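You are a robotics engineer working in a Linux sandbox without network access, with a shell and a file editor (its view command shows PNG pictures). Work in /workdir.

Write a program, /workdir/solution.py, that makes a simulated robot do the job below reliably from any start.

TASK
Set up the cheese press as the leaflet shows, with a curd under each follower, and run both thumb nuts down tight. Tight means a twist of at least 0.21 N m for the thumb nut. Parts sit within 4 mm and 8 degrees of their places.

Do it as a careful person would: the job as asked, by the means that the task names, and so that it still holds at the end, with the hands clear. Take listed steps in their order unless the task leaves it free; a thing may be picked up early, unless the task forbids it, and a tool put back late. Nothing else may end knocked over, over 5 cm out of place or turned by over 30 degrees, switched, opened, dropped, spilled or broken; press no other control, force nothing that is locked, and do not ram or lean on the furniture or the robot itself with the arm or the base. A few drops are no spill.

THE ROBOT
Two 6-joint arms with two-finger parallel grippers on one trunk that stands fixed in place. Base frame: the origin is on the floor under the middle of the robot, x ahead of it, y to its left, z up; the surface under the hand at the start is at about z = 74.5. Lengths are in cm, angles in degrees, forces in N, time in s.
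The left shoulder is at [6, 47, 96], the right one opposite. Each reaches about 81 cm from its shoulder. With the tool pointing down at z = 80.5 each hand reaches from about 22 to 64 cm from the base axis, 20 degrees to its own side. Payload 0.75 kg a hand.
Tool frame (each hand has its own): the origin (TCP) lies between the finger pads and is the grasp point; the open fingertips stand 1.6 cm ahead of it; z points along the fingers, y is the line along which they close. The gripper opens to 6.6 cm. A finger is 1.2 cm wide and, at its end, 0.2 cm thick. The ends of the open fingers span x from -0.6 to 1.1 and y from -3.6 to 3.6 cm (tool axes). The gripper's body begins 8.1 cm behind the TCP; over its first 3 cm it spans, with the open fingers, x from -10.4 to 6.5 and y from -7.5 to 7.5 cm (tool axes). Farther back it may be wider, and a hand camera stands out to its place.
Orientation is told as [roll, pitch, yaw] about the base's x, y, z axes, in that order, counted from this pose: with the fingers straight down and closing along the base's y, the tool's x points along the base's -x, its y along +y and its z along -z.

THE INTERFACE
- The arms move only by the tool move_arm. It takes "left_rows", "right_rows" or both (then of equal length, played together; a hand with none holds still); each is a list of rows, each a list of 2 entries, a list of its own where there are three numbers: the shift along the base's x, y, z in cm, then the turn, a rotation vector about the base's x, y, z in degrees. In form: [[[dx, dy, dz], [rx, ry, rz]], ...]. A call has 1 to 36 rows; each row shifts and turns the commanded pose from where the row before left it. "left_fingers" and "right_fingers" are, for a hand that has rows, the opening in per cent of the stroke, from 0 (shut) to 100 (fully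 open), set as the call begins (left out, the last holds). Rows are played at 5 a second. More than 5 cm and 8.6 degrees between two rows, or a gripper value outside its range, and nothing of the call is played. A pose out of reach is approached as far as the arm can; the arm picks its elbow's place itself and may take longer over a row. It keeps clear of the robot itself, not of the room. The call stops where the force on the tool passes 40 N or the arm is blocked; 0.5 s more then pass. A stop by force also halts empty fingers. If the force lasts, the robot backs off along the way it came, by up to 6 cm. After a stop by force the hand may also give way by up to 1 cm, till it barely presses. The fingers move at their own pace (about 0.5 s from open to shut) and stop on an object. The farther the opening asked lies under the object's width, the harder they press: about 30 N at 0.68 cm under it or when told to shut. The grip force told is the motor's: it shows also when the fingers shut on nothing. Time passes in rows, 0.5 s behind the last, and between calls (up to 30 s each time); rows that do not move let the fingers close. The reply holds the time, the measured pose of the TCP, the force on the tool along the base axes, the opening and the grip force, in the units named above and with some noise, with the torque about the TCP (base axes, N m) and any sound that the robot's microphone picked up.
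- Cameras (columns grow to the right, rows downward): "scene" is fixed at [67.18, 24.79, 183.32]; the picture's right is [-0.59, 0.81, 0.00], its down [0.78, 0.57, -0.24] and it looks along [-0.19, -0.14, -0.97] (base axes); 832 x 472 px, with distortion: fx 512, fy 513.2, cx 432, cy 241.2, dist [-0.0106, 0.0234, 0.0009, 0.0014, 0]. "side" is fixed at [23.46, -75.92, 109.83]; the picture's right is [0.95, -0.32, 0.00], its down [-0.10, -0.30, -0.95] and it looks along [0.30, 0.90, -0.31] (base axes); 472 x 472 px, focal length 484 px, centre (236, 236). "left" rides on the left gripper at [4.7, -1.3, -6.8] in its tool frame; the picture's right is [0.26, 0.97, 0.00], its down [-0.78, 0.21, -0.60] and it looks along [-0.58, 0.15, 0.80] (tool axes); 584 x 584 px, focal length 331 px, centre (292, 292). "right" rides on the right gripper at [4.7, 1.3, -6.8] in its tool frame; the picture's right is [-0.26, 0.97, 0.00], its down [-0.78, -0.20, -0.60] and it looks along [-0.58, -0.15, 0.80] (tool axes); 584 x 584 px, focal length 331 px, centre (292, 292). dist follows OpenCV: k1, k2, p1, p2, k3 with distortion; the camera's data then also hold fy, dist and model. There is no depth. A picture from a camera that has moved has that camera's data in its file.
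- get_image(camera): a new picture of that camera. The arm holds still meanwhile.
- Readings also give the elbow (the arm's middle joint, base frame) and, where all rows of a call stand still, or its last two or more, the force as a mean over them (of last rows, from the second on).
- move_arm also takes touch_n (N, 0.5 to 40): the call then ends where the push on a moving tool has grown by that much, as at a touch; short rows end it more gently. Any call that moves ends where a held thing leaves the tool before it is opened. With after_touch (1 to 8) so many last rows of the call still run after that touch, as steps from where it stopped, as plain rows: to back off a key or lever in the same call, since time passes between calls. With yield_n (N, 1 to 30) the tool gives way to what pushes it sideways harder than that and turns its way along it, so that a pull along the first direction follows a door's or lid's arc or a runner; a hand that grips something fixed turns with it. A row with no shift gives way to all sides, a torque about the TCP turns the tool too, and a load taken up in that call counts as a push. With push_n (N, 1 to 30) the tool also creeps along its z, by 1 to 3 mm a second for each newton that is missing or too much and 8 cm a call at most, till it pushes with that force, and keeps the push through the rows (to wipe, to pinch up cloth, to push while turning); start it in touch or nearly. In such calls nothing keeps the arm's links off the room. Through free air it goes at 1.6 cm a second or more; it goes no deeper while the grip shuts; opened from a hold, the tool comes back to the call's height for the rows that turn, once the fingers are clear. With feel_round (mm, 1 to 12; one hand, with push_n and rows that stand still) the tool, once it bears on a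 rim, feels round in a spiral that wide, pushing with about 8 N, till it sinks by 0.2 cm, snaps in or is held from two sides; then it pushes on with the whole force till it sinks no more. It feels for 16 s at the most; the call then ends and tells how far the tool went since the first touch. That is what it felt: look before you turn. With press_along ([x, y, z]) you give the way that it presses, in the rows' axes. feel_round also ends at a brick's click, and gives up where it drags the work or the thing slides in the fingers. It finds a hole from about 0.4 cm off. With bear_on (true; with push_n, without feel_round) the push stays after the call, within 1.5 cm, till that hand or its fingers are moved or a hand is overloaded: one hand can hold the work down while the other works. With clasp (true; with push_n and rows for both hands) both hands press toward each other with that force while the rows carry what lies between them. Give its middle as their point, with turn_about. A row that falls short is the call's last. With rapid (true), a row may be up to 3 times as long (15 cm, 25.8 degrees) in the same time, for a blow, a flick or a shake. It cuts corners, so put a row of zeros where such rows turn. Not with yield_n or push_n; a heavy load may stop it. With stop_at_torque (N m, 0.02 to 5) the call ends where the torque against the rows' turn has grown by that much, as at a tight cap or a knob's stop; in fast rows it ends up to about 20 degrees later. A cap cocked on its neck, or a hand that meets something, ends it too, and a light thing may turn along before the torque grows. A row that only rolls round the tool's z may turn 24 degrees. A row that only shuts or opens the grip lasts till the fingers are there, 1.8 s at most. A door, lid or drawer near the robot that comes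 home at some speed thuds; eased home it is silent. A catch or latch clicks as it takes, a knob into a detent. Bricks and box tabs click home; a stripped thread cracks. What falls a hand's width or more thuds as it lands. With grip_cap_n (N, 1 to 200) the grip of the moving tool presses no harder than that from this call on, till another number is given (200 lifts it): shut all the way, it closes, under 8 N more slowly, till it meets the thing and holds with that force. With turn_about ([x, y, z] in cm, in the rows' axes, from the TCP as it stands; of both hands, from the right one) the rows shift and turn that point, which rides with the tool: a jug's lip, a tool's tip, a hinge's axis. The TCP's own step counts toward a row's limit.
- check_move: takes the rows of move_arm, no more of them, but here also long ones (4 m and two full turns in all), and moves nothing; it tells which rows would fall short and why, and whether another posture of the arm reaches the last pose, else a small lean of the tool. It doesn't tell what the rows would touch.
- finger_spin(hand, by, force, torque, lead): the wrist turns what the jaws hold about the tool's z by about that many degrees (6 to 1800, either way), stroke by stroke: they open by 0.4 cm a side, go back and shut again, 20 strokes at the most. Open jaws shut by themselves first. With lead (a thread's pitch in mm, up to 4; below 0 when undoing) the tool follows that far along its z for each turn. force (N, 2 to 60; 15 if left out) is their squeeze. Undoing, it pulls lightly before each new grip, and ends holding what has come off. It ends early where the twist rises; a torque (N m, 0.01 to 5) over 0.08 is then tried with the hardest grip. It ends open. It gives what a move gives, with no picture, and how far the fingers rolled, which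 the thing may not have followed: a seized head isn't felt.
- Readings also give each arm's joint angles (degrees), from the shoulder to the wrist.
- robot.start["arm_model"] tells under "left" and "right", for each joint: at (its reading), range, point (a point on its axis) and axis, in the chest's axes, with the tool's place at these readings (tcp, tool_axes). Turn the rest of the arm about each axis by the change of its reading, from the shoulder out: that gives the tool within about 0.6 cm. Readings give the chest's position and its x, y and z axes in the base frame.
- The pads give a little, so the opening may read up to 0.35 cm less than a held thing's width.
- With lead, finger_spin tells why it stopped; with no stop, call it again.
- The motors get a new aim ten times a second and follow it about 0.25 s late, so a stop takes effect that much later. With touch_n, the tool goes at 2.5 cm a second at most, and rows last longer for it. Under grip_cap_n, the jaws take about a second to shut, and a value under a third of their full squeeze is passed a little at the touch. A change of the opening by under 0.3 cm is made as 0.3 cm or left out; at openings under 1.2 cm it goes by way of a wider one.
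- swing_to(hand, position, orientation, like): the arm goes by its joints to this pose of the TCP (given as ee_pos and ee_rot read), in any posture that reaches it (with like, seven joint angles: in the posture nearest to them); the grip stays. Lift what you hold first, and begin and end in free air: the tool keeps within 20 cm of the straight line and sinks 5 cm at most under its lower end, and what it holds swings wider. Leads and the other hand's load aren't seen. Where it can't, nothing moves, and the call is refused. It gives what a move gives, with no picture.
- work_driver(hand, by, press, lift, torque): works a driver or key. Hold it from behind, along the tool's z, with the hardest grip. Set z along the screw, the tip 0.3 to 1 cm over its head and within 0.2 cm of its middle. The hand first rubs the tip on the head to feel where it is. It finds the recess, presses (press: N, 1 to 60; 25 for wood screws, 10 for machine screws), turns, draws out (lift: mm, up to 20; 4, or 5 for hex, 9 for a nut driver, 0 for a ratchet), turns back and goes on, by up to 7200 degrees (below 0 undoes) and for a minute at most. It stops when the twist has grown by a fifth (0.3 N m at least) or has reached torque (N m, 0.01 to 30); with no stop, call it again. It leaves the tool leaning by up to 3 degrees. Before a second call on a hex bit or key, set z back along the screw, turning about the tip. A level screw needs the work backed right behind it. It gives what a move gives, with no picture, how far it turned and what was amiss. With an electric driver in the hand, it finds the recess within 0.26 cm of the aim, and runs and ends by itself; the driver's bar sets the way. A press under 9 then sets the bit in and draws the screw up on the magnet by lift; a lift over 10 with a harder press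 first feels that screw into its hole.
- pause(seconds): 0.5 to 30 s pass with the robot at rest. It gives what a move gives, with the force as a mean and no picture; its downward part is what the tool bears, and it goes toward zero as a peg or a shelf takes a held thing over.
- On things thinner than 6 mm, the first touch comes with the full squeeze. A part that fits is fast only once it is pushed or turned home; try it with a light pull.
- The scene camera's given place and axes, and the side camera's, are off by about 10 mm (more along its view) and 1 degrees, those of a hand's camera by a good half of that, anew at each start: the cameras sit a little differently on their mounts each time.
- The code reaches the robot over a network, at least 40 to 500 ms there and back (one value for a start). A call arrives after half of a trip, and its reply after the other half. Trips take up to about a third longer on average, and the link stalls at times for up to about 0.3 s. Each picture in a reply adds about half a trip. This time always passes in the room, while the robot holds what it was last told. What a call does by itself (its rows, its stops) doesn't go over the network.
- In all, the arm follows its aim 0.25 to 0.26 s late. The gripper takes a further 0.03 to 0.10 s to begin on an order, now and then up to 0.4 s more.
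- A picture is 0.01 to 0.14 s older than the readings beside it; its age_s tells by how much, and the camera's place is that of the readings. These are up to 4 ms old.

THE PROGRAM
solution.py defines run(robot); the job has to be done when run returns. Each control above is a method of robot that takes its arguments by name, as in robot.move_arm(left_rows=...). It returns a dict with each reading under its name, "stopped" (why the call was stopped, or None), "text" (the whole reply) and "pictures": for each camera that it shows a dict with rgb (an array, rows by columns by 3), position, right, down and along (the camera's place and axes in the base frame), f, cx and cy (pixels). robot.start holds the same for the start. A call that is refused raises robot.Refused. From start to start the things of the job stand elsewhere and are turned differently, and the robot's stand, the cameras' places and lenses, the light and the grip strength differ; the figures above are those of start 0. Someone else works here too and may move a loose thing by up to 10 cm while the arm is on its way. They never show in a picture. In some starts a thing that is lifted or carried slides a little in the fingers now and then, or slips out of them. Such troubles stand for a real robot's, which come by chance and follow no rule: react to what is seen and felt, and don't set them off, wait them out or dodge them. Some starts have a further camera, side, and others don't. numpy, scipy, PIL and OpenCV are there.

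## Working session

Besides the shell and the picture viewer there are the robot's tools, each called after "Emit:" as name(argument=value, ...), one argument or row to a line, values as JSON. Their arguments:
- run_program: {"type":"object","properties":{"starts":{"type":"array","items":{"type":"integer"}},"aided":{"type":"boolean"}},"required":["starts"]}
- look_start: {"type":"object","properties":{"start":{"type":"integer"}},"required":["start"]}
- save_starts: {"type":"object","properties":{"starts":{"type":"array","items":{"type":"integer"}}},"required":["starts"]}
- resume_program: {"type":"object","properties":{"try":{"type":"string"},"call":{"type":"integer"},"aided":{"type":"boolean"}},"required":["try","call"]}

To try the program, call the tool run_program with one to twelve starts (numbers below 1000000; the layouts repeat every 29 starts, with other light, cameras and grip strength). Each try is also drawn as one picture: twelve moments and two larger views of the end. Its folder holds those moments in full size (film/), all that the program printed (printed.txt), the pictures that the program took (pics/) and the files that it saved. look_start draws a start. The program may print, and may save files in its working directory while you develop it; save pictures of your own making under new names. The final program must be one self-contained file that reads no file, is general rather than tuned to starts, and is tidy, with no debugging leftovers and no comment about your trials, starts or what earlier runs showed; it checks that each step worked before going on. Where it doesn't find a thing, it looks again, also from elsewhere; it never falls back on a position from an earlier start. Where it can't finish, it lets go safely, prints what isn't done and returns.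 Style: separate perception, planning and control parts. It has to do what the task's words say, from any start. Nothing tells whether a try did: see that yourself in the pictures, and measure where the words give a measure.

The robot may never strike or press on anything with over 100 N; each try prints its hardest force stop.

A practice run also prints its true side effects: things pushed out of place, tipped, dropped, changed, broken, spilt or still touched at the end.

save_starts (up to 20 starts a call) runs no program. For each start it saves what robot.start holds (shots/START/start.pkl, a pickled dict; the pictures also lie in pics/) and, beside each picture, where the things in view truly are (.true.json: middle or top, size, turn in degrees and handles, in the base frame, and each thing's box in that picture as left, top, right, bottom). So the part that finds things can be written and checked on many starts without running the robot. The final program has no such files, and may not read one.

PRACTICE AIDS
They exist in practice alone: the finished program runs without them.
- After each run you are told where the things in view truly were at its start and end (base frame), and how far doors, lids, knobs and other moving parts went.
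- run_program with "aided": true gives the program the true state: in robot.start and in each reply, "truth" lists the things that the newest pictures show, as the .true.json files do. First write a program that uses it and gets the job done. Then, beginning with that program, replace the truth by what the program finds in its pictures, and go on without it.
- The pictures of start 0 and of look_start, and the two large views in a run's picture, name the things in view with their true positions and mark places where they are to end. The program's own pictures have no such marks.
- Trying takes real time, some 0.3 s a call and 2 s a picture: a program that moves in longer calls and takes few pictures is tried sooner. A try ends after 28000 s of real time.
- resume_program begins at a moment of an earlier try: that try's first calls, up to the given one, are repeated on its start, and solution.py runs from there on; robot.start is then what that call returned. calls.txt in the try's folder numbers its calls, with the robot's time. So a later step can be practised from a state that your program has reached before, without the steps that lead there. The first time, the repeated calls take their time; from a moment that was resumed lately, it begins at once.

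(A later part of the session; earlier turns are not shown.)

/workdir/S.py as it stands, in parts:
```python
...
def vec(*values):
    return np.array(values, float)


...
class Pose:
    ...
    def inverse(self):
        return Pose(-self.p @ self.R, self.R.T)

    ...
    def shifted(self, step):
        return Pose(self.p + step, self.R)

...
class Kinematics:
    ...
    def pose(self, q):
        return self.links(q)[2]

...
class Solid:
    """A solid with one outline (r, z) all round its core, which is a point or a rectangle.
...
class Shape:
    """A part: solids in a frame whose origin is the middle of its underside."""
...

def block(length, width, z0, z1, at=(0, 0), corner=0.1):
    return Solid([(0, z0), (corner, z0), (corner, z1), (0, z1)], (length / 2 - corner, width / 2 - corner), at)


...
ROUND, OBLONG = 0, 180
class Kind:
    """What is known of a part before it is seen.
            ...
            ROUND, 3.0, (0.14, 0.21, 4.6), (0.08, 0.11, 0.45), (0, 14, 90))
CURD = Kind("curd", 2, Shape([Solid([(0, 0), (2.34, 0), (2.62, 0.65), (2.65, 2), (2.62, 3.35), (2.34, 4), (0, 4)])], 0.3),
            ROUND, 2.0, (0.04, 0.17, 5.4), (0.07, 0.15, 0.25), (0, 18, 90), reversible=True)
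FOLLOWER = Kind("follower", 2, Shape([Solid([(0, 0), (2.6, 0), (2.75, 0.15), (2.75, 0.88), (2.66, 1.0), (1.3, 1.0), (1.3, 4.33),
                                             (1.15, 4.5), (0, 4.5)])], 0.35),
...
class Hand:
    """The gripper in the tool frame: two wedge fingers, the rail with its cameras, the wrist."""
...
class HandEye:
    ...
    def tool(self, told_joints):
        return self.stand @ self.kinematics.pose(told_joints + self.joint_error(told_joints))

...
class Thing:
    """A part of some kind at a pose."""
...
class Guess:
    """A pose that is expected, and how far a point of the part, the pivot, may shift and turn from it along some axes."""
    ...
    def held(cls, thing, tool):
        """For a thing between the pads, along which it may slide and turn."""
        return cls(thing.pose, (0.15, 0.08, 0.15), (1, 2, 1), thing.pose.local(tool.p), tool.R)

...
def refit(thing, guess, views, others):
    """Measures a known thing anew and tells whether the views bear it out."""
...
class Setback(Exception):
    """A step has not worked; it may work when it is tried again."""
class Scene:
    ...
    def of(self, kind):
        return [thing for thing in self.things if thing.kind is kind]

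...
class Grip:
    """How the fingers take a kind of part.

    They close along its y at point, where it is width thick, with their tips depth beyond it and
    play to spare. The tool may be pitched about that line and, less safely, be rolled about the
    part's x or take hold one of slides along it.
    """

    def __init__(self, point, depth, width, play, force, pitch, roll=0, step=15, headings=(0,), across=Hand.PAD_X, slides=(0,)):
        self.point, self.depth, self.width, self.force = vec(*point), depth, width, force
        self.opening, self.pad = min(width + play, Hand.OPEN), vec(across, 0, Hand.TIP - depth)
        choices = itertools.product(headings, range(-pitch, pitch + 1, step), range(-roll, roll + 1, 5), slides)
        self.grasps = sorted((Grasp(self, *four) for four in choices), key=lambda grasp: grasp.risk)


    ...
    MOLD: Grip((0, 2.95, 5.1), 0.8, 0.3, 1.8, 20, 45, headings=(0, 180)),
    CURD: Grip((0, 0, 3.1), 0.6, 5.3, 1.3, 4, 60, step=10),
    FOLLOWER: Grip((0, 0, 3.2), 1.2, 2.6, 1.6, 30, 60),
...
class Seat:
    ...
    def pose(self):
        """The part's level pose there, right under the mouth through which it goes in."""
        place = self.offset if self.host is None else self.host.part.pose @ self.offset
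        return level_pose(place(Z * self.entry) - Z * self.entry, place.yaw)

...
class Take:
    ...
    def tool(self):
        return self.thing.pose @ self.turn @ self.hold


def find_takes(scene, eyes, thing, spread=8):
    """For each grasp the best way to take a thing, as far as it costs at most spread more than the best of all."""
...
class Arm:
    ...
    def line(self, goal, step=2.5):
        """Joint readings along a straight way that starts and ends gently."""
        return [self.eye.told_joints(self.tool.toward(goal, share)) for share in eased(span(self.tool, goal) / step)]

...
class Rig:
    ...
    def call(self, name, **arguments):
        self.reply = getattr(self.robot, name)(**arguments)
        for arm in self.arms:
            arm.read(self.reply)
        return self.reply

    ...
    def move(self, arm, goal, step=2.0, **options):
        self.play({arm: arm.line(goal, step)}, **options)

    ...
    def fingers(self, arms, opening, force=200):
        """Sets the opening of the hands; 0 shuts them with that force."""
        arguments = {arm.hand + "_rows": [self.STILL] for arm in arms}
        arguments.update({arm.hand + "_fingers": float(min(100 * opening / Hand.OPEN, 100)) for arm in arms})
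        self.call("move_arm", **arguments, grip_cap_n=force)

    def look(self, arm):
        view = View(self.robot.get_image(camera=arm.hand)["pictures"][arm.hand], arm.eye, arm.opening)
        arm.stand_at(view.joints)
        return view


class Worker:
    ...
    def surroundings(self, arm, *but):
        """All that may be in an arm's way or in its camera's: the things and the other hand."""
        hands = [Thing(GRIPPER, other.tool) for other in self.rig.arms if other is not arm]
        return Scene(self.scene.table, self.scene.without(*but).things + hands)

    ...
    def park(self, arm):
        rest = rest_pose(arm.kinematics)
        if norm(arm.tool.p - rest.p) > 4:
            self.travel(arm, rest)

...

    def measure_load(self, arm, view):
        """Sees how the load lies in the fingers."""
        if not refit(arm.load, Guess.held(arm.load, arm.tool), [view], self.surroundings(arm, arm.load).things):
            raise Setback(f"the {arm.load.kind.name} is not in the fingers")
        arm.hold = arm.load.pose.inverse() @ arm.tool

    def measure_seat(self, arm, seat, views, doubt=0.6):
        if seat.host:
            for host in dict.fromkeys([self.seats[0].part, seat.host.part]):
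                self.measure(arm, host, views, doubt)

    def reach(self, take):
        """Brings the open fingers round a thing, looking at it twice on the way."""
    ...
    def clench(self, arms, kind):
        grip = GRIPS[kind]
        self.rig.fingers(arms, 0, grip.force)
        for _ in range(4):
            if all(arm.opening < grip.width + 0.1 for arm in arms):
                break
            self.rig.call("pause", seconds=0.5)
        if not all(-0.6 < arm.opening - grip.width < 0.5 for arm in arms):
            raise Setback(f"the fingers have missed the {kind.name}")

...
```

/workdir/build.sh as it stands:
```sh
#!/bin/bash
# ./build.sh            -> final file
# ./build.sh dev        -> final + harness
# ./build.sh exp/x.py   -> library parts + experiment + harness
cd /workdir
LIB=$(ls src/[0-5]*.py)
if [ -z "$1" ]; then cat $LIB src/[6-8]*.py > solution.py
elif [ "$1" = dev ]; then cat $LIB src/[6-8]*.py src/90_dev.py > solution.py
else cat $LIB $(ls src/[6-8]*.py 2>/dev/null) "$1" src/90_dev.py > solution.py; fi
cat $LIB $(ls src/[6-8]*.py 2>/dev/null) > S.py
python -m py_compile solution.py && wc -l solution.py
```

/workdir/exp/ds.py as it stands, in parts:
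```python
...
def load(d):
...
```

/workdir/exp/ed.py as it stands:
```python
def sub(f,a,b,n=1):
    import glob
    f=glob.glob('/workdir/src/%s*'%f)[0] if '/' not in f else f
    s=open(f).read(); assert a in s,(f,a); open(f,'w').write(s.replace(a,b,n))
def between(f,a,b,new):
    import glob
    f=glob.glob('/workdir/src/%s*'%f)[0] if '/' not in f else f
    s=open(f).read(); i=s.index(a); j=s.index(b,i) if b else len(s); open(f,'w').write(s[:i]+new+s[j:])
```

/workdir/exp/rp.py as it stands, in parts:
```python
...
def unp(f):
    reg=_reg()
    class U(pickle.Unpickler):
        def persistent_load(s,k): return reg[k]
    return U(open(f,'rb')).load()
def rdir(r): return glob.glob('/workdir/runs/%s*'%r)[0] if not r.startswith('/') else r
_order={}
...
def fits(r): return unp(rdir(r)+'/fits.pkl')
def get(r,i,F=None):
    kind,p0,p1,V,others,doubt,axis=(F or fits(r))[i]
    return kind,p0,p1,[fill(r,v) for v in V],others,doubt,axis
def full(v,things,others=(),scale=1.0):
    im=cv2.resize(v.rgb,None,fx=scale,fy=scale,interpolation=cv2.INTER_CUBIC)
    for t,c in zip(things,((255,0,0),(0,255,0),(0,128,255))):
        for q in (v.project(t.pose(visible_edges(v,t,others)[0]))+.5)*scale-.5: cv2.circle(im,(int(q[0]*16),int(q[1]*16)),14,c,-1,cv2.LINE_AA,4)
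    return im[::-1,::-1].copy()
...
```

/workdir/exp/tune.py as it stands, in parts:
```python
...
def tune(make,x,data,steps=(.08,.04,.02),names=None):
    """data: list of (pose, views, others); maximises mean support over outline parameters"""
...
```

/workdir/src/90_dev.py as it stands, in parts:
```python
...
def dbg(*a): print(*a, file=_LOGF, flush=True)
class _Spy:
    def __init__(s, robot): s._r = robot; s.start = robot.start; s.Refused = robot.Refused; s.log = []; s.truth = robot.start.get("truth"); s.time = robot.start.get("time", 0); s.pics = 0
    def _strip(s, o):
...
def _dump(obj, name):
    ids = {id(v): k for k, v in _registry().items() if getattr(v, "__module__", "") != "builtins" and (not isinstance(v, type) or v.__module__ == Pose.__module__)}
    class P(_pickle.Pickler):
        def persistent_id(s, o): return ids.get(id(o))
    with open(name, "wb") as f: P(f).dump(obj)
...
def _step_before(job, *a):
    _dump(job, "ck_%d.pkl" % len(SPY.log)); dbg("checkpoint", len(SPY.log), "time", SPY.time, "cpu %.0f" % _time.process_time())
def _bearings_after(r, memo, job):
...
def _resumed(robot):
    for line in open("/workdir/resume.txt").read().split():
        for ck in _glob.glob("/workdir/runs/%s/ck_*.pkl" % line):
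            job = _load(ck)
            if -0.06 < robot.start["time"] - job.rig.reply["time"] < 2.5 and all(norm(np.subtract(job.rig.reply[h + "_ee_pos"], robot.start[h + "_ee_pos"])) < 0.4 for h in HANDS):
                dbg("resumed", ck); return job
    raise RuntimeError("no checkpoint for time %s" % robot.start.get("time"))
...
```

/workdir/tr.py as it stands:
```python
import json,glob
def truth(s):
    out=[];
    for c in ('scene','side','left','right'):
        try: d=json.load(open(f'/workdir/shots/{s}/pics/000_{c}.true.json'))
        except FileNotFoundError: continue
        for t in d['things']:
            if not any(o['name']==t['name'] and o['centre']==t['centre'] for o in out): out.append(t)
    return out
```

```bash
cd /workdir && export OMP_NUM_THREADS=1; cat runs/017_start0/dev.txt | cut -c1-150 | grep -v "^  File"; n=$(grep -c "fit#" runs/017_start0/dev.txt); python exp/rp.py 017 $((n-3))f $((n-2))f $((n-1))f
```

```text
resumed /workdir/runs/013_start0/ck_72.pkl
checkpoint 0 time 166.1 cpu 1
    play [1 172s] right rows 19 free True at [ 33.22 -47.12 101.48] off [ 0.22 -0.12  0.48] F [-1.3, 1.0, -3.8]
[1 172s] REACH left whey pan lean 5 roll -5 p [0.3  4.46 2.1 ] cost 0.2 tool tilt 2
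    play [3 180s] left rows 28 free True at [61.16 45.44 85.1 ] off [0.11 0.32 0.38] F [-6.8, 0.5, -1.3]
    fit#0 whey pan  n1 sup 0.75 moved [-0.12 -0.01  0.03] turned [-0.2 -0.8  0.1] tilt 2.1 at [65.54 45.88 76.26]
    fit#1 whey pan  n2 sup 0.69 moved [-0.   -0.01  0.01] turned [-0.  -0.2 -0.1] tilt 1.9 at [65.53 45.87 76.28]
    settle left: 1 calls, miss 0.23 -> 0.14 off [-0.19 -0.05 -0.27] rot [-0.2  0.5  0.2]
    play [10 190s] left rows 4 free False at [61.4  45.15 77.83] off [0.24 0.01 0.19] F [4.8, -0.4, 0.4]
    play [11 191s] left rows 1 free False at [61.09 45.16 77.86] off [-0.09  0.01  0.16] F [-11.7, 0.5, 0.9]
    width [(0.23, 30.4)]
    play [13 195s] left rows 5 free True at [61.06 45.18 79.17] off [-0.17  0.03 -0.72] F [-3.8, 0.3, -4.5]
    fit#2 whey pan  n1 sup 0.56 moved [ 0.02 -0.06  0.03] turned [-0.2 -0.2 -0.1] tilt 2.8 at [65.38 45.95 77.51]
[14 195s] PUT whey pan lean 5 roll -5 p [0.35 4.47 2.27] to [28.23  0.02 76.84]  cost 0.4
    play [16 209s] left rows 51 free True at [32.29  0.29 81.05] off [-0.42  0.54 -1.98] F [0.2, -0.4, -7.0]
    fit#3 whey pan  n1 sup 0.65 moved [-0.    0.    0.01] turned [-0.2  0.1  0. ] tilt 1.9 at [27.67  0.56 79.77]
    fit#4 base      n1 sup 0.56 moved [-0.16  0.02  0.01] turned [ 0.   0.  -0.1] tilt 0.2 at [28.06  0.02 83.23]
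    fit#5 whey pan  n1 sup 0.64 moved [0.   0.01 0.01] turned [-0.2  0.1  0. ] tilt 0.1 at [28.06  0.21 79.13]
    fit#6 base      n2 sup 0.58 moved [ 0.01 -0.    0.  ] turned [-0.  0. -0.] tilt 0.2 at [28.07  0.02 83.23]
    settle left: 1 calls, miss 0.17 -> 0.05 off [ 0.01  0.06 -0.07] rot [-0.  -0.4 -0. ]
    play [22 218s] left rows 4 free False at [32.32 -0.13 79.64] off [-0.11 -0.12  0.41] F [1.8, -3.4, -1.5]
    play [23 220s] left rows 3 free False at [32.6  -0.14 79.42] off [0.05 0.11 0.32] F [0.6, -2.3, -0.9]
    fit#7 base      n1 sup 0.63 moved [ 0.06  0.01 -0.06] turned [ 0.  -0.   0.2] tilt 0.3 at [28.12  0.03 83.17]
    fit#8 whey pan  n1 sup 0.83 moved [ 0.1   0.07 -0.01] turned [-0.  -0.  -0.1] tilt 0.0 at [28.18  0.11 77.65]
    PUT off [ 0.05 -0.04  0.05] tilt 0.0
checkpoint 27 time 224.9 cpu 5
[27 225s] REACH left mold lean 0 roll 0 p [-0.3   2.95  5.9 ] cost 0.0 tool tilt 0
    play [29 232s] left rows 20 free True at [44.01 51.93 88.86] off [0.25 0.06 0.46] F [-0.9, -0.1, -1.6]
    fit#9 mold      n1 sup 0.80 moved [-0.08 -0.03 -0.02] turned [ 0.   0.1 -0. ] tilt 0.2 at [46.59 52.2  78.47]
    fit#10 mold      n2 sup 0.74 moved [ 0.   -0.   -0.01] turned [-0.  0. -0.] tilt 0.3 at [46.59 52.2  78.45]
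    settle left: 0 calls, miss 0.06 -> 0.06 off [-0.08  0.03 -0.06] rot [-0.   0.2  0.4]
    play [35 241s] left rows 5 free False at [43.86 51.75 81.26] off [ 0.19 -0.07 -0.06] F [5.0, 0.8, -1.1]
    play [36 242s] left rows 1 free False at [43.67 51.85 81.39] off [-0.01  0.04  0.02] F [1.4, 0.4, -3.0]
    width [(0.23, 18.3)]
    fit#11 mold      n1 sup 0.59 moved [-0.02  0.   -0.02] turned [0.1 0.1 0. ] tilt 0.2 at [46.82 52.19 80.55]
[39 247s] PUT mold lean 0 roll -0 p [-0.32  2.92  5.97] to [28.12  3.8  77.09]  cost 0.6
    fit#12 mold      n1 sup 0.67 moved [0.01 0.   0.04] turned [ 0.  -0.2 -0. ] tilt 0.5 at [27.84  4.22 83.74]
    fit#13 base      n1 sup 0.66 moved [ 0.03  0.09 -0.06] turned [ 0. -0.  0.] tilt 0.3 at [28.16  0.12 83.11]
    fit#14 whey pan  n1 sup 0.74 moved [-0.   -0.03  0.05] turned [ 0.2  0.2 -0. ] tilt 0.2 at [28.21  0.16 77.65]
    play [43 266s] left rows 4 free True at [30.79  3.74 83.99] off [-0.27  0.3  -0.48] F [2.1, -2.3, -1.1]
    fit#15 mold      n1 sup 0.68 moved [-0.01  0.   -0.  ] turned [-0.1 -0.2  0. ] tilt 0.9 at [27.83  4.31 81.11]
    fit#16 base      n2 sup 0.63 moved [-0.    0.01 -0.02] turned [-0.  0. -0.] tilt 0.3 at [28.15  0.13 83.1 ]
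    fit#17 whey pan  n2 sup 0.72 moved [0.01 0.01 0.02] turned [-0.  0.  0.] tilt 0.3 at [28.21  0.19 77.65]
    settle left: 6 calls, miss 0.09 -> 0.04 off [-0.02 -0.01 -0.07] rot [ 0.   0.  -0.3]
    play [52 280s] left rows 4 free False at [30.97  3.43 83.2 ] off [-0.03 -0.11  0.19] F [-0.9, 2.3, -1.0]
    play [53 281s] left rows 2 free False at [31.01  3.41 83.18] off [-0.07 -0.05  0.17] F [3.0, -5.8, 6.6]
    fit#18 base      n1 sup 0.63 moved [ 0.02 -0.02  0.01] turned [-0.  -0.   0.1] tilt 0.3 at [28.18  0.11 83.11]
    fit#19 whey pan  n1 sup 0.76 moved [-0.08  0.01 -0.  ] turned [-0.9 -3.5  0.2] tilt 3.4 at [28.16  0.18 77.65]
    fit#20 mold      n1 sup 0.71 moved [-0.15  0.03  0.16] turned [ 0.2 -0.   0. ] tilt 0.2 at [28.01  3.9  80.26]
    PUT off [-0.05 -0.08  0.22] tilt 0.2
checkpoint 57 time 286.6 cpu 10
[57 287s] REACH left mold lean 0 roll 0 p [-0.3   2.95  5.9 ] cost 0.0 tool tilt 0
    fit#21 mold      n1 sup 0.80 moved [-0.06 -0.01 -0.03] turned [-0.  -0.2 -0. ] tilt 0.1 at [58.99 28.75 78.43]
    fit#22 mold      n2 sup 0.76 moved [-0.01 -0.01 -0.01] turned [-0.1  0.1 -0. ] tilt 0.1 at [58.98 28.74 78.42]
    settle left: 1 calls, miss 0.21 -> 0.10 off [-0.06 -0.08 -0.08] rot [-0.5 -0.1 -0.1]
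    play [67 309s] left rows 5 free False at [55.98 30.22 81.08] off [-0.36  0.15 -0.19] F [2.5, -0.5, 0.1]
    play [68 311s] left rows 1 free False at [56.14 30.05 80.98] off [-0.19 -0.05 -0.35] F [3.5, -1.8, -3.3]
    width [(0.27, 18.1)]
    fit#23 mold      n1 sup 0.65 moved [-0.03 -0.05  0.03] turned [ 0.3 -0.3 -0.2] tilt 0.3 at [58.56 28.85 80.25]
[71 315s] PUT mold lean 0 roll 0 p [-0.36  2.95  5.55] to [28.23 -3.51 77.14]  cost 0.4
    fit#24 mold      n1 sup 0.62 moved [-0.03  0.01  0.05] turned [-0.3 -0.4  0. ] tilt 0.5 at [27.85 -3.32 83.7 ]
    fit#25 base      n1 sup 0.73 moved [-0.04 -0.12 -0.03] turned [-0.   0.  -0.1] tilt 0.3 at [28.14 -0.   83.07]
    fit#26 whey pan  n1 sup 0.74 moved [-0.05  0.07 -0.01] turned [-0.1  0.4  0.2] tilt 3.0 at [28.07  0.13 77.62]
    play [74 327s] left rows 4 free True at [25.12 -3.17 84.53] off [-0.12  0.05  0.44] F [1.9, -6.2, 1.0]
    fit#27 mold      n1 sup 0.59 moved [ 0.01 -0.   -0.01] turned [ 0.  -0.1 -0. ] tilt 0.5 at [27.89 -3.53 81.96]
    fit#28 base      n2 sup 0.72 moved [-0.   -0.    0.01] turned [-0.  0. -0.] tilt 0.3 at [28.13 -0.01 83.08]
    fit#29 whey pan  n2 sup 0.73 moved [-0.    0.   -0.01] turned [0.  0.2 0. ] tilt 2.8 at [28.07  0.13 77.61]
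    settle left: 2 calls, miss 0.08 -> 0.05 off [-0.04  0.06 -0.11] rot [ 0.  -0.  -0.8]
    play [79 335s] left rows 4 free False at [25.21 -3.04 82.76] off [ 0.05 -0.01  0.12] F [1.2, -0.5, 0.4]
    play [80 337s] left rows 2 free False at [25.28 -3.29 82.78] off [ 0.05 -0.06  0.14] F [-0.5, 1.8, 0.7]
    fit#30 base      n1 sup 0.57 moved [ 0.01  0.   -0.  ] turned [ 0.  -0.  -0.1] tilt 0.3 at [28.14 -0.   83.08]
    fit#31 whey pan  n1 sup 0.82 moved [-0.02 -0.    0.11] turned [ 0.6  3.6 -0. ] tilt 0.8 at [28.05  0.13 77.72]
    fit#32 mold      n1 sup 0.70 moved [ 0.01 -0.1   0.13] turned [ 0.1 -0.3 -0. ] tilt 0.4 at [28.15 -3.66 80.23]
    PUT off [0.1  0.05 0.06] tilt 0.4
checkpoint 84 time 342.1 cpu 14
    play [85 350s] left rows 20 free True at [ 32.83  47.25 101.33] off [-0.17  0.25  0.33] F [2.0, 0.6, -2.6]
[85 350s] REACH right curd lean 0 roll 0 p [0.3 0.  4.1] cost 0.0 tool tilt 0
    fit#33 curd      n1 sup 0.55 moved [ 0.   -0.03  0.04] turned [-0.2  0.2 -0. ] tilt 0.1 at [ 54.08 -19.1   77.53]
    fit#34 curd      n2 sup 0.52 moved [-0.    0.01 -0.  ] turned [ 0.   0.2 -0. ] tilt 0.2 at [ 54.08 -19.1   77.52]
    settle right: 0 calls, miss 0.14 -> 0.14 off [-0.04  0.13  0.  ] rot [-0.   0.1 -0. ]
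    play [93 364s] right rows 5 free False at [ 54.23 -19.33  79.37] off [ 0.05  0.05 -0.21] F [4.3, 2.0, 0.2]
    play [94 366s] right rows 1 free False at [ 54.18 -19.33  79.51] off [ 0.    0.03 -0.11] F [-9.7, -5.7, -0.4]
    width [(4.84, 6.8)]
    play [96 370s] right rows 5 free True at [ 54.01 -19.42  80.31] off [-0.21 -0.11 -1.22] F [16.2, 10.0, -3.8]
    fit#35 curd      n1 sup 0.08 moved [0. 0. 0.] turned [0. 0. 0.] tilt 1.2 at [ 53.9  -19.27  78.28] FAILED
Traceback (most recent call last):
<run_path>.Setback: the curd is not in the fingers
real s 227 cpu 16 sim 369.8 pics 21
```

View /workdir/v/a.png

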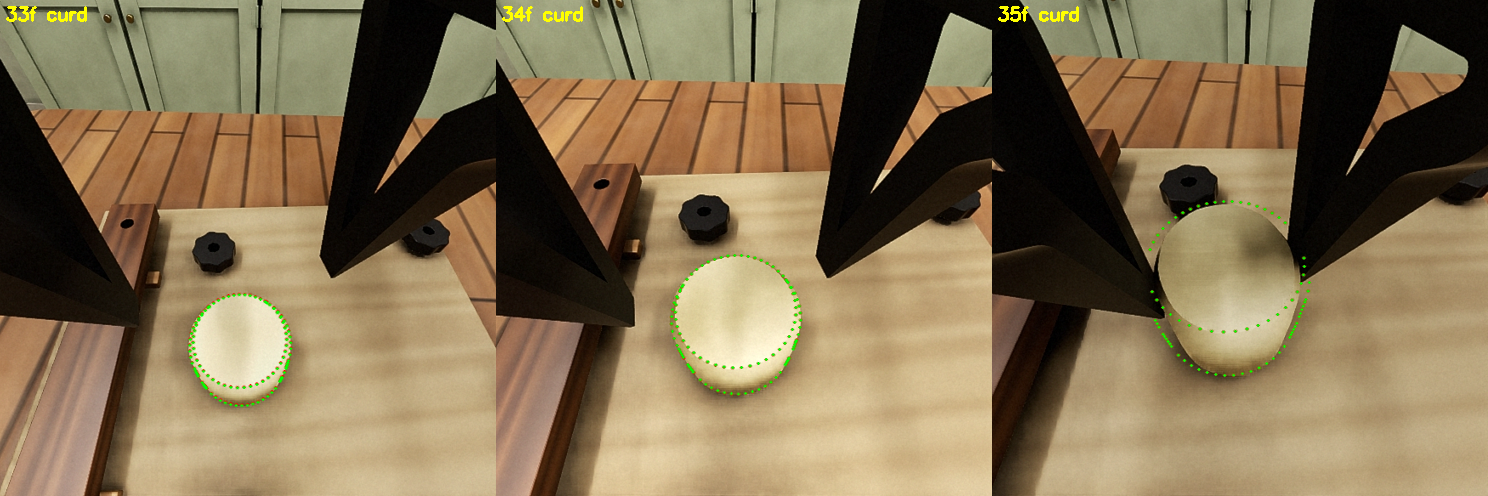

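```bash
cd /workdir && export OMP_NUM_THREADS=1; python - <<'E'
import pickle
s,log=pickle.load(open('runs/017_start0/log.pkl','rb'))
for n,k,o in log[-4:]: print(n,{a:b for a,b in k.items() if 'rows' not in a},o.get('time'),o.get('right_width'),o.get('right_finger_force'))
print(log[-3][2]['text'])
E
cat > exp/e8.py <<'E'
def experiment(job):
    w, rig = job.worker, job.rig
    w.park(rig.arms[0]); arm = rig.arms[1]
    curd = w.scene.of(CURD)[0]
    take = min(find_takes(w.scene, [arm.eye], curd), key=lambda t: t.cost)
    w.reach(take)
    for cap, opening in ((1, 0), (2, 0), (3, 0), (3, 5.1), (3, 4.9), (200, 5.1)):
        t = rig.reply["time"]
        rig.fingers([arm], opening, cap); r = [(round(rig.reply["time"] - t, 1), arm.opening, rig.reply["right_finger_force"])]
        for _ in range(3):
            rig.call("pause", seconds=0.5); r.append((arm.opening, rig.reply["right_finger_force"]))
        z0 = arm.tool
        rig.move(arm, z0.shifted(2 * Z), 0.8); rig.look(arm)
        r.append((arm.opening, rig.reply["right_finger_force"]))
        dbg(cap, opening, r, arm.tool.p[2] - z0.p[2], [t["centre"] for t in SPY.truth if "curd" in t["name"]])
        rig.move(arm, z0, 0.8, free=False); rig.fingers([arm], 6.6)
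E
echo 017_start0 > resume.txt; ./build.sh exp/e8.py
```

```text
move_arm {} 365.6 6.59 0.0
move_arm {'right_fingers': 0.0, 'grip_cap_n': 4} 367.5 4.84 6.8
move_arm {} 369.8 4.49 4.2
get_image {'camera': 'right'} None None None
time: 367.5
left_ee_pos: [33.91, 47.02, 101.44]
left_ee_rot: [-0.4, -4.6, -0.8]
left_contact_force: [1.5, 0.9, -0.4]
left_mean force: [1.35, 0.21, -0.56]
left_moment: [0.0, -0.05, 0.0]
left_width: 6.59
left_finger_force: 0.0
left_joint angles: [-0.4, -17.3, 0.0, 117.0, 0.5, 75.8, -1.4]
left_elbow: [2.81, 47.0, 126.4]
right_ee_pos: [54.91, -18.86, 79.36]
right_ee_rot: [1.9, -1.0, -69.4]
right_contact_force: [1.6, 1.4, 0.2]
right_mean force: [0.3, 0.04, 0.17]
right_moment: [-0.1, 0.26, -0.01]
right_width: 4.84
right_finger_force: 6.8
right_joint angles: [30.4, 52.9, 0.0, 56.6, -1.3, 68.7, 100.2]
right_elbow: [29.8, -33.12, 109.3]
right joints allow a turn about the tool's z of: [70.0, -270.0]
chest position: [0.01, 0.01, 96.0]
chest axes: [[1.0, 0.0, 0.0], [0.0, 1.0, 0.0], [0.0, 0.0, 1.0]]
1872 solution.py
```

Emit:
resume_program(
  try="017_start0",
  call=84,
  aided=true,
)

```text
start 0: the program ran to its end; ended at 193 s after 0 calls; force stops 0; side effects: cp pan is still touched; picture: runs/018_start0/film.png
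truly, at the start (base frame, cm): cheese press base middle [44.9, 11.2, 83.3], turned 101.0 degrees; whey pan middle [66.7, 45.7, 76.3], turned 103.0 degrees; cheese mold middle [47.8, 52.1, 78.5], turned -107.0 degrees; cheese curd middle [54.2, -10.2, 77.5], turned -85.0 degrees; follower middle [36.8, -17.6, 77.3], turned 173.0 degrees; cheese mold middle [60.1, 28.6, 78.5], turned -52.0 degrees; cheese curd middle [55.0, -19.2, 77.5], turned -85.0 degrees; follower middle [41.3, -8.2, 77.7], turned -61.0 degrees; press bar middle [63.2, -17.9, 77.1], turned -85.0 degrees; press spring middle [48.5, 31.5, 77.0], turned 86.0 degrees; press spring middle [42.7, 27.6, 77.0], turned -178.0 degrees; thumb nut middle [57.5, -26.4, 76.3], turned 131.0 degrees; thumb nut middle [41.6, -28.9, 76.3], turned 155.0 degrees; second cheese press parts board middle [53.0, -18.8, 75.4], turned -85.0 degrees
truly, at the end (base frame, cm): cheese press base middle [29.2, 0.0, 83.3], turned 91.0 degrees; whey pan middle [66.7, 45.7, 76.4], turned 104.0 degrees; cheese mold middle [47.8, 52.1, 78.5], turned -107.0 degrees; cheese curd middle [54.2, -10.2, 77.5], turned -85.0 degrees; follower middle [36.8, -17.6, 77.3], turned 173.0 degrees; cheese mold middle [60.1, 28.6, 78.5], turned -52.0 degrees; cheese curd middle [55.0, -19.2, 77.5], turned -85.0 degrees; follower middle [41.3, -8.2, 77.7], turned -61.0 degrees; press bar middle [63.2, -17.9, 77.1], turned -85.0 degrees; press spring middle [48.5, 31.5, 77.0], turned 86.0 degrees; press spring middle [42.7, 27.6, 77.0], turned -178.0 degrees; thumb nut middle [57.5, -26.4, 76.3], turned 131.0 degrees; thumb nut middle [41.6, -28.9, 76.3], turned 155.0 degrees; first cheese press parts board middle [53.5, 39.0, 75.6], turned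 -90.0 degrees; cheese press leaflet middle [79.5, 10.0, 87.8], turned -90.0 degrees; second cheese press parts board middle [53.0, -18.8, 75.4], turned -85.0 degrees
RuntimeError: no checkpoint for time 192.5
```

```bash
cd /workdir && PYTHONPATH=exp python - <<'E'
from ed import *
sub('90','''    _dump(job, "ck_%d.pkl" % len(SPY.log)); dbg("checkpoint", len(SPY.log), "time"''','''    job.calls = SPY.offset + len(SPY.log)
    _dump(job, "ck_%d.pkl" % job.calls); dbg("checkpoint", job.calls, "time"''')
sub('90','s.pics = 0','s.pics = 0; s.offset = 0')
sub('90','dbg("resumed", ck); return job','dbg("resumed", ck); SPY.offset = getattr(job, "calls", 156); return job')
E
./build.sh exp/e8.py; sed -n '154,158p' runs/017_start0/calls.txt | cut -c1-150
```

```text
1873 solution.py
154 340.8 s move_arm
155 342.1 s move_arm
156 342.3 s get_image
157 349.8 s move_arm
158 350.7 s move_arm
```

Emit:
resume_program(
  try="017_start0",
  call=156,
  aided=true,
)

```text
start 0: the program ran to its end; ended at 432 s after 58 calls; force stops 0; side effects: none; picture: runs/019_start0/film.png
truly, at the start (base frame, cm): cheese press base middle [44.9, 11.2, 83.3], turned 101.0 degrees; whey pan middle [66.7, 45.7, 76.3], turned 103.0 degrees; cheese mold middle [47.8, 52.1, 78.5], turned -107.0 degrees; cheese curd middle [54.2, -10.2, 77.5], turned -85.0 degrees; follower middle [36.8, -17.6, 77.3], turned 173.0 degrees; cheese mold middle [60.1, 28.6, 78.5], turned -52.0 degrees; cheese curd middle [55.0, -19.2, 77.5], turned -85.0 degrees; follower middle [41.3, -8.2, 77.7], turned -61.0 degrees; press bar middle [63.2, -17.9, 77.1], turned -85.0 degrees; press spring middle [48.5, 31.5, 77.0], turned 86.0 degrees; press spring middle [42.7, 27.6, 77.0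], turned -178.0 degrees; thumb nut middle [57.5, -26.4, 76.3], turned 131.0 degrees; thumb nut middle [41.6, -28.9, 76.3], turned 155.0 degrees; second cheese press parts board middle [53.0, -18.8, 75.4], turned -85.0 degrees
truly, at the end (base frame, cm): cheese press base middle [29.2, 0.0, 83.3], turned 91.0 degrees; whey pan middle [29.1, 0.1, 77.8], turned -89.0 degrees; cheese mold middle [29.0, 3.8, 80.4], turned 57.0 degrees; cheese curd middle [54.2, -10.2, 77.5], turned -85.0 degrees; follower middle [36.8, -17.6, 77.3], turned 173.0 degrees; cheese mold middle [29.2, -3.7, 80.4], turned -35.0 degrees; cheese curd middle [55.0, -18.9, 77.5], turned -83.0 degrees; follower middle [41.3, -8.2, 77.7], turned -61.0 degrees; press bar middle [63.2, -17.9, 77.1], turned -85.0 degrees; press spring middle [48.5, 31.5, 77.0], turned 86.0 degrees; press spring middle [42.7, 27.6, 77.0], turned -178.0 degrees; thumb nut middle [57.5, -26.4, 76.3], turned 131.0 degrees; thumb nut middle [41.6, -28.9, 76.3], turned 155.0 degrees; second cheese press parts board middle [53.0, -18.8, 75.4], turned -85.0 degrees; first cheese press parts board middle [53.5, 39.0, 75.6], turned -90.0 degrees; cheese press leaflet middle [79.5, 10.0, 87.8], turned -90.0 degrees
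```

```bash
cd /workdir && grep -v "play\|fit#" runs/019_start0/dev.txt
```

```text
resumed /workdir/runs/017_start0/ck_84.pkl
[1 348s] REACH right curd lean 0 roll 0 p [0.3 0.  4.1] cost 0.0 tool tilt 0
    settle right: 0 calls, miss 0.10 -> 0.10 off [ 0.   -0.1  -0.05] rot [-0.1 -0.1  0.1]
1 0 [(2.5, 4.72, 12.6), (4.56, 2.7), (4.6, 3.8), (4.6, 3.6), (4.6, 3.2)] 0.44367265332509476 [[54.2, -10.2, 77.5], [54.7, -19.3, 77.9]]
2 0 [(1.7, 4.91, 1.8), (4.88, 1.2), (4.91, 1.6), (4.91, 1.3), (4.88, 1.6)] 1.9808819055669744 [[54.2, -10.2, 77.5], [55.1, -19.0, 79.5]]
3 0 [(2.4, 4.6, 0.8), (4.64, 3.0), (4.64, 3.0), (4.64, 3.1), (4.64, 3.0)] 1.8804576308308185 [[54.2, -10.2, 77.5], [55.1, -18.9, 79.4]]
3 5.1 [(1.7, 5.11, 0.6), (5.11, 0.2), (5.11, 0.1), (5.11, 1.0), (5.11, 0.0)] 2.221583688221429 [[54.2, -10.2, 77.5], [55.0, -18.9, 77.5]]
3 4.9 [(1.9, 4.8, 0.0), (4.8, 0.0), (4.8, 0.1), (4.8, 0.2), (4.8, 0.1)] 1.914556961561587 [[54.2, -10.2, 77.5], [55.0, -18.9, 77.5]]
200 5.1 [(1.1, 5.11, 0.1), (5.11, 0.0), (5.11, 0.1), (5.11, 0.1), (5.11, 0.1)] 2.044236637014052 [[54.2, -10.2, 77.5], [55.0, -18.9, 77.5]]
real s 101 cpu 2 sim 431.7 pics 8
```

```bash
cd /workdir && ls runs/019_start0/pics/*.png | tail -8; python - <<'E'
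import cv2,glob,numpy as np
f=sorted(glob.glob('/workdir/runs/019_start0/pics/*.png'))[-7:]
ims=[cv2.imread(x)[::-1,::-1][200:500,130:430] for x in f]+[np.zeros((300,300,3),np.uint8)]
cv2.imwrite('/workdir/v/a.png',np.vstack([np.hstack(ims[:4]),np.hstack(ims[4:])]))
import sys; sys.path.insert(0,'/workdir')
from tr import truth
print({(t['name'],tuple(t['size'])) for s in range(29) for t in truth(s) if t['tilt']==0 and 'curd' in t['name']})
E
```

```text
runs/019_start0/pics/193_right.png
runs/019_start0/pics/195_right.png
runs/019_start0/pics/206_right.png
runs/019_start0/pics/215_right.png
runs/019_start0/pics/223_right.png
runs/019_start0/pics/232_right.png
runs/019_start0/pics/240_right.png
runs/019_start0/pics/249_right.png
{('cheese curd', (5.3, 5.3, 4.0))}
```

View /workdir/v/a.png

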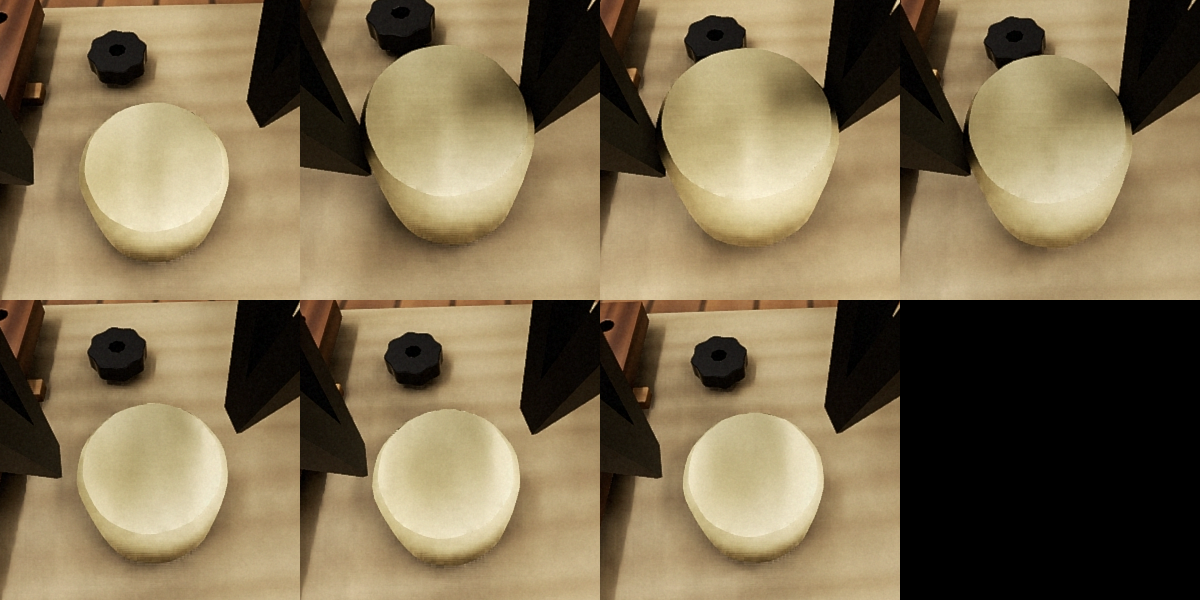

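```bash
cd /workdir && export OMP_NUM_THREADS=1; PYTHONPATH=exp python - <<'E'
from ed import *
sub('10',"def block(",'''class Squashed(Shape):
    """A shape that is scaled along its axes."""

    def __init__(self, shape, scale):
        super().__init__(shape.solids, 0.3)
        self.scale = vec(*scale)

    def distance(self, points):
        return super().distance(points / self.scale)

    def edges(self, eye):
        return [self.scale * part for part in super().edges(eye / self.scale)]


def block(''')
E
./build.sh dev; cat > exp/d3.py <<'E'
from tune import *
kind,p0,p1,V,others,doubt,axis=get('017',35); print(V[0].opening)
for sx in (.96,1,1.03,1.06):
  for sy in (.84,.87,.9,.93):
    k=Kind('c',1,Squashed(CURD.shape,(sx,sy,1)),0,reversible=True); t=Thing(k,p0); refit(t,doubt,V,others); print(sx,sy,'%.2f'%t.support,t.middle-p0(k.shape.middle),'%.1f'%t.pose.tilt)
F=fits('017'); data=[]
for r,i in (('017',34),('019',1)):
    kind,p0,p1,V,others,doubt,axis=get(r,i); data.append((p1,V,others))
def make(x):
    a,b,c,d=x
    return Kind('c',1,Shape([Solid([(0,0),(a,0),(b,c),(d,2),(b,4-c),(a,4),(0,4)])],.3),0)
tune(make,[2.34,2.62,.65,2.65],data)
E
python exp/d3.py
```

```text
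1871 solution.py
4.49
0.96 0.84 0.48 [-0.04  0.17  0.12] 1.9
0.96 0.87 0.25 [-0.04  0.03 -0.  ] 1.4
0.96 0.9 0.21 [-0.01 -0.01 -0.05] 1.3
0.96 0.93 0.28 [-0.04 -0.18 -0.23] 3.2
1 0.84 0.43 [-0.02  0.09 -0.02] 1.2
1 0.87 0.49 [-0.01  0.01 -0.12] 1.4
1 0.9 0.31 [ 0.02 -0.02 -0.16] 1.1
1 0.93 0.18 [0. 0. 0.] 1.2
1.03 0.84 0.33 [ 0.    0.04 -0.  ] 1.2
1.03 0.87 0.46 [-0.   -0.06 -0.23] 1.5
1.03 0.9 0.42 [ 0.   -0.17 -0.37] 1.8
1.03 0.93 0.17 [0. 0. 0.] 1.2
1.06 0.84 0.31 [ 0.02 -0.    0.05] 1.3
1.06 0.87 0.37 [ 0.03 -0.09 -0.06] 1.6
1.06 0.9 0.47 [ 0.01 -0.22 -0.46] 1.5
1.06 0.93 0.35 [ 0.02 -0.33 -0.58] 1.6
start 0.506 [2.34 2.62 0.65 2.65]
0.08 0.567 [2.34 2.62 0.49 2.65]
0.04 0.567 [2.34 2.62 0.49 2.65]
0.02 0.574 [2.34 2.62 0.51 2.61]
```

```bash
cd /workdir && export OMP_NUM_THREADS=1; PYTHONPATH=exp python - <<'E'
from ed import *
sub('10',"(2.34, 0), (2.62, 0.65), (2.65, 2), (2.62, 3.35), (2.34, 4)","(2.34, 0), (2.61, 0.52), (2.64, 2), (2.61, 3.48), (2.34, 4)")
sub('10','FOLLOWER = Kind(','SQUEEZED_CURD = Kind("curd", 2, Squashed(CURD.shape, (1, 0.88, 1)), ROUND, reversible=True)\nFOLLOWER = Kind(')
sub('40',"""part's x or take hold one of slides along it.
""","""part's x or take hold one of slides along it. A soft part is squeezed no thinner than shut.
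""")
sub('40',"across=Hand.PAD_X, slides=(0,)):","across=Hand.PAD_X, slides=(0,), shut=0):")
sub('40',"self.point, self.depth, self.width, self.force = vec(*point), depth, width, force","self.point, self.depth, self.width, self.force, self.shut = vec(*point), depth, width, force, shut")
sub('40',"1.3, 4, 60, step=10)","1.3, 4, 60, step=10, shut=4.6)")
sub('60',"self.rig.fingers(arms, 0, grip.force)","self.rig.fingers(arms, grip.shut, grip.force)")
sub('60',"-0.6 < arm.opening - grip.width < 0.5","-0.6 < arm.opening - (grip.shut or grip.width) < 0.5")
between('60',"    def measure_load(","    def measure_seat(",'''    def measure_load(self, arm, view):
        """Sees how the load lies in the fingers."""
        seen = Thing(SQUEEZED_CURD if arm.load.kind is CURD else arm.load.kind, arm.load.pose)
        if not refit(seen, Guess.held(seen, arm.tool), [view], self.surroundings(arm, arm.load).things):
            raise Setback(f"the {seen.kind.name} is not in the fingers")
        arm.load.pose, arm.hold = seen.pose, seen.pose.inverse() @ arm.tool

''')
sub('25',"(0.15, 0.08, 0.15), (1, 2, 1)","(0.15, 0.08, 0.15), (1.5, 2, 1)")
E
./build.sh dev
```

```text
1873 solution.py
```

Emit:
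resume_program(
  try="017_start0",
  call=156,
  aided=true,
)

```text
start 0: the program ran to its end; ended at 415 s after 36 calls; force stops 0; side effects: cp curd1 is still touched; picture: runs/020_start0/film.png
truly, at the start (base frame, cm): cheese press base middle [44.9, 11.2, 83.3], turned 101.0 degrees; whey pan middle [66.7, 45.7, 76.3], turned 103.0 degrees; cheese mold middle [47.8, 52.1, 78.5], turned -107.0 degrees; cheese curd middle [54.2, -10.2, 77.5], turned -85.0 degrees; follower middle [36.8, -17.6, 77.3], turned 173.0 degrees; cheese mold middle [60.1, 28.6, 78.5], turned -52.0 degrees; cheese curd middle [55.0, -19.2, 77.5], turned -85.0 degrees; follower middle [41.3, -8.2, 77.7], turned -61.0 degrees; press bar middle [63.2, -17.9, 77.1], turned -85.0 degrees; press spring middle [48.5, 31.5, 77.0], turned 86.0 degrees; press spring middle [42.7, 27.6, 77.0], turned -178.0 degrees; thumb nut middle [57.5, -26.4, 76.3], turned 131.0 degrees; thumb nut middle [41.6, -28.9, 76.3], turned 155.0 degrees; second cheese press parts board middle [53.0, -18.8, 75.4], turned -85.0 degrees
truly, at the end (base frame, cm): cheese press base middle [29.2, 0.0, 83.3], turned 91.0 degrees; whey pan middle [29.1, 0.1, 77.8], turned -89.0 degrees; cheese mold middle [29.0, 3.8, 80.4], turned 57.0 degrees; cheese curd middle [54.0, -10.1, 77.5], turned -85.0 degrees; follower middle [36.8, -17.6, 77.3], turned 173.0 degrees; cheese mold middle [29.2, -3.7, 80.4], turned -35.0 degrees; cheese curd middle [28.9, 3.8, 79.8], turned 77.0 degrees; follower middle [41.3, -8.2, 77.7], turned -61.0 degrees; press bar middle [63.2, -17.9, 77.1], turned -85.0 degrees; press spring middle [48.5, 31.5, 77.0], turned 86.0 degrees; press spring middle [42.7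, 27.6, 77.0], turned -178.0 degrees; thumb nut middle [57.5, -26.4, 76.3], turned 131.0 degrees; thumb nut middle [41.6, -28.9, 76.3], turned 155.0 degrees; second cheese press parts board middle [53.0, -18.8, 75.4], turned -85.0 degrees; cheese press leaflet middle [79.5, 10.0, 87.8], turned -90.0 degrees; first cheese press parts board middle [53.5, 39.0, 75.6], turned -90.0 degrees
<run_path>.Setback: a move was stopped: stopped in row 1 (right hand): the held thing left the tool; the commanded pose is now the measured one
```

```bash
cd /workdir && cut -c1-150 runs/020_start0/dev.txt | grep -v "^  File"
```

```text
resumed /workdir/runs/017_start0/ck_84.pkl
checkpoint 156 time 342.3 cpu 1
[1 349s] REACH right curd lean 0 roll 0 p [0.3 0.  4.1] cost 0.0 tool tilt 0
    fit#0 curd      n1 sup 0.64 moved [ 0.   -0.    0.04] turned [-0.3  0.4 -0. ] tilt 0.3 at [ 54.08 -19.07  77.54]
    fit#1 curd      n2 sup 0.57 moved [-0.   -0.01 -0.01] turned [ 0. -0. -0.] tilt 0.2 at [ 54.08 -19.08  77.52]
    settle right: 0 calls, miss 0.09 -> 0.09 off [-0.    0.08 -0.06] rot [-0.2 -0.  -0. ]
    play [9 363s] right rows 5 free False at [ 54.21 -19.31  79.42] off [ 0.03  0.04 -0.15] F [0.3, 0.2, -0.1]
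    play [10 365s] right rows 1 free False at [ 54.31 -19.2   79.71] off [0.13 0.13 0.09] F [5.2, 2.2, 0.3]
    width [(4.84, 7.2)]
    play [12 369s] right rows 5 free True at [ 54.1  -19.33  80.49] off [-0.2  -0.15 -1.2 ] F [3.8, 2.3, -5.1]
    fit#2 curd      n1 sup 0.44 moved [-0.02  0.16  0.06] turned [ 0.6  0.2 -0. ] tilt 1.2 at [ 53.99 -19.08  78.39]
[13 369s] PUT curd lean 0 roll 0 p [ 0.3  -0.03  4.11] to [27.98  3.77 77.68]  cost 0.0
    fit#3 curd      n1 sup 0.43 moved [-0.   -0.01  0.02] turned [-0. -0. -0.] tilt 0.1 at [28.14  3.9  88.31]
    fit#4 base      n1 sup 0.64 moved [0.03 0.04 0.02] turned [ 0.   0.1 -0.5] tilt 0.2 at [28.17  0.03 83.1 ]
    fit#5 mold      n1 sup 0.76 moved [0.   0.   0.04] turned [-0.1  0.2  0. ] tilt 0.3 at [28.03  3.83 80.29]
    fit#6 curd      n1 sup 0.48 moved [ 0.   -0.01  0.03] turned [0.2 0.1 0. ] tilt 0.4 at [27.89  3.82 86.54]
    fit#7 base      n2 sup 0.56 moved [0.   0.01 0.04] turned [ 0.   0.1 -0. ] tilt 0.3 at [28.17  0.05 83.14]
    fit#8 mold      n2 sup 0.79 moved [ 0.02 -0.01  0.03] turned [ 0.1 -0.2 -0. ] tilt 0.3 at [28.05  3.84 80.36]
    settle right: 1 calls, miss 0.12 -> 0.01 off [ 0.   -0.    0.01] rot [ 0.1 -0.2  0.2]
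    play [21 390s] right rows 4 free False at [28.    3.98 86.61] off [-0.01 -0.03  0.  ] F [3.0, 8.9, 0.0]
    play [22 392s] right rows 4 free False at [27.97  4.   85.11] off [-0.1  -0.14 -0.16] F [-2.7, -5.5, -2.1]
    fit#9 base      n1 sup 0.67 moved [ 0.   -0.03  0.01] turned [-0.   0.1  0.2] tilt 0.2 at [28.17  0.01 83.15]
    fit#10 mold      n1 sup 0.86 moved [ 0.04 -0.02 -0.01] turned [-0.1  0.1  0. ] tilt 0.3 at [28.07  3.79 80.36]
    fit#11 curd      n1 sup 0.71 moved [-0.11  0.02  0.  ] turned [-0.1  0.1 -0. ] tilt 0.1 at [27.94  3.84 79.81]
    PUT off [-0.03 -0.15  0.  ] tilt 0.1
checkpoint 182 time 396.8 cpu 6
[26 397s] REACH right curd lean 10 roll 0 p [0.12 0.   4.14] cost 0.1 tool tilt 10
    fit#12 curd      n1 sup 0.57 moved [-0.02 -0.02  0.04] turned [-0.3  0.7 -0. ] tilt 0.7 at [ 53.26 -10.12  77.5 ]
    fit#13 curd      n2 sup 0.56 moved [ 0.01 -0.   -0.01] turned [ 0.1  0.  -0. ] tilt 0.6 at [ 53.27 -10.12  77.5 ]
    settle right: 0 calls, miss 0.09 -> 0.09 off [0.02 0.09 0.19] rot [-0.  -0.2 -0.2]
    play [34 411s] right rows 5 free False at [ 53.27 -10.04  79.52] off [-0.1  -0.01 -0.06] F [-0.6, 0.1, -0.5]
    width [(4.6, 4.9)]
  !call 36 move_arm t 415.0 stopped: stopped in row 1 (right hand): the held thing left the tool; the commanded pose is now the measured one {'stopped
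Traceback (most recent call last):
<run_path>.Setback: a move was stopped: stopped in row 1 (right hand): the held thing left the tool; the commanded pose is now the measured one
real s 95 cpu 8 sim 415.0 pics 8
```

```bash
cd /workdir && export OMP_NUM_THREADS=1; cat plot.py | head -30; cat > exp/d4.py <<'E'
from rp import *
from plot import plots
R=[]
for r in sys.argv[1:]:
  for d in glob.glob('runs/%s*'%r):
    for hand,free,loaded,before,path,aim,after,call in unp(d+'/plays.pkl'):
        if not free: continue
        q=after; way=path[-1]-([before]+path)[max(0,len(path)-4)]
        up=np.sin(np.radians(q[1]+11.2)); fo=np.sin(np.radians(q[1]+q[2])); ha=np.sin(np.radians(q[1]+q[2]+q[4]))
        R.append([hand=='left',loaded,up,fo,ha,*way,*(aim-after),*(after-before),len(path)])
R=np.array(R,float); np.save('v/R.npy',R); print(len(R))
im=np.full((700,1500,3),255,np.uint8)
for j in range(6):
    x={1:R[:,2]+.5*R[:,3],2:R[:,3]+.3*R[:,4],4:R[:,4]}.get(j,R[:,2]+.5*R[:,3]); ox,oy=(j%3)*500,(j//3)*350
    for v in (-2,-1,0,1,2): cv2.line(im,(ox+10,int(oy+175-v*65)),(ox+490,int(oy+175-v*65)),(200,200,200) if v else (0,0,0))
    cv2.putText(im,'j%d x %.2f..%.2f'%(j,x.min(),x.max()),(ox+20,oy+20),0,.5,(0,0,0))
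    for xi,row in zip(x,R):
        if abs(row[17+j])<.3 or abs(row[5+j])<.05: continue
        c=(255,0,0) if row[5+j]>0 else (0,0,255); p=(int(ox+20+460*(xi-x.min())/np.ptp(x)),int(oy+175-65*row[11+j]))
        cv2.circle(im,p,5 if row[1] else 3,c,-1 if row[0] else 1)
cv2.imwrite('v/a.png',im[...,::-1])
E
python exp/d4.py 013 016 017 019 020
```

```text
from PIL import Image,ImageDraw
import numpy as np
def plots(panels,out='v/a.png',cols=3,w=520,h=400):
    rows=(len(panels)+cols-1)//cols; im=Image.new('RGB',(cols*w,rows*h),'white'); d=ImageDraw.Draw(im)
    for k,(title,series) in enumerate(panels):
        xs=np.concatenate([s[0] for s in series]); ys=np.concatenate([s[1] for s in series]); x0,y0=k%cols*w,k//cols*h
        f=lambda x,y:(x0+20+(w-40)*(x-xs.min())/(np.ptp(xs)+1e-9),y0+h-20-(h-50)*(y-ys.min())/(np.ptp(ys)+1e-9))
        d.rectangle([x0,y0,x0+w,y0+h],outline='gray'); d.text((x0+5,y0+5),f'{title} x[{xs.min():.2f},{xs.max():.2f}] y[{ys.min():.2f},{ys.max():.2f}]',fill='black')
        for s,c in zip(series,['blue','red','green','orange','purple','black']*5):
            P=[f(x,y) for x,y in zip(s[0],s[1])]
            if len(s)<3: d.line(P,fill=c)
            for x,y in P: d.ellipse([x-1.5,y-1.5,x+1.5,y+1.5],fill=c)
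    im.save(out)Traceback (most recent call last):
  File "/workdir/exp/d4.py", line 6, in <module>
    for hand,free,loaded,before,path,aim,after,call in unp(d+'/plays.pkl'):
                                                       ~~~^^^^^^^^^^^^^^^^
  File "/workdir/exp/rp.py", line 11, in unp
    return U(open(f,'rb')).load()
             ~~~~^^^^^^^^
FileNotFoundError: [Errno 2] No such file or directory: 'runs/013_start0/plays.pkl'
```

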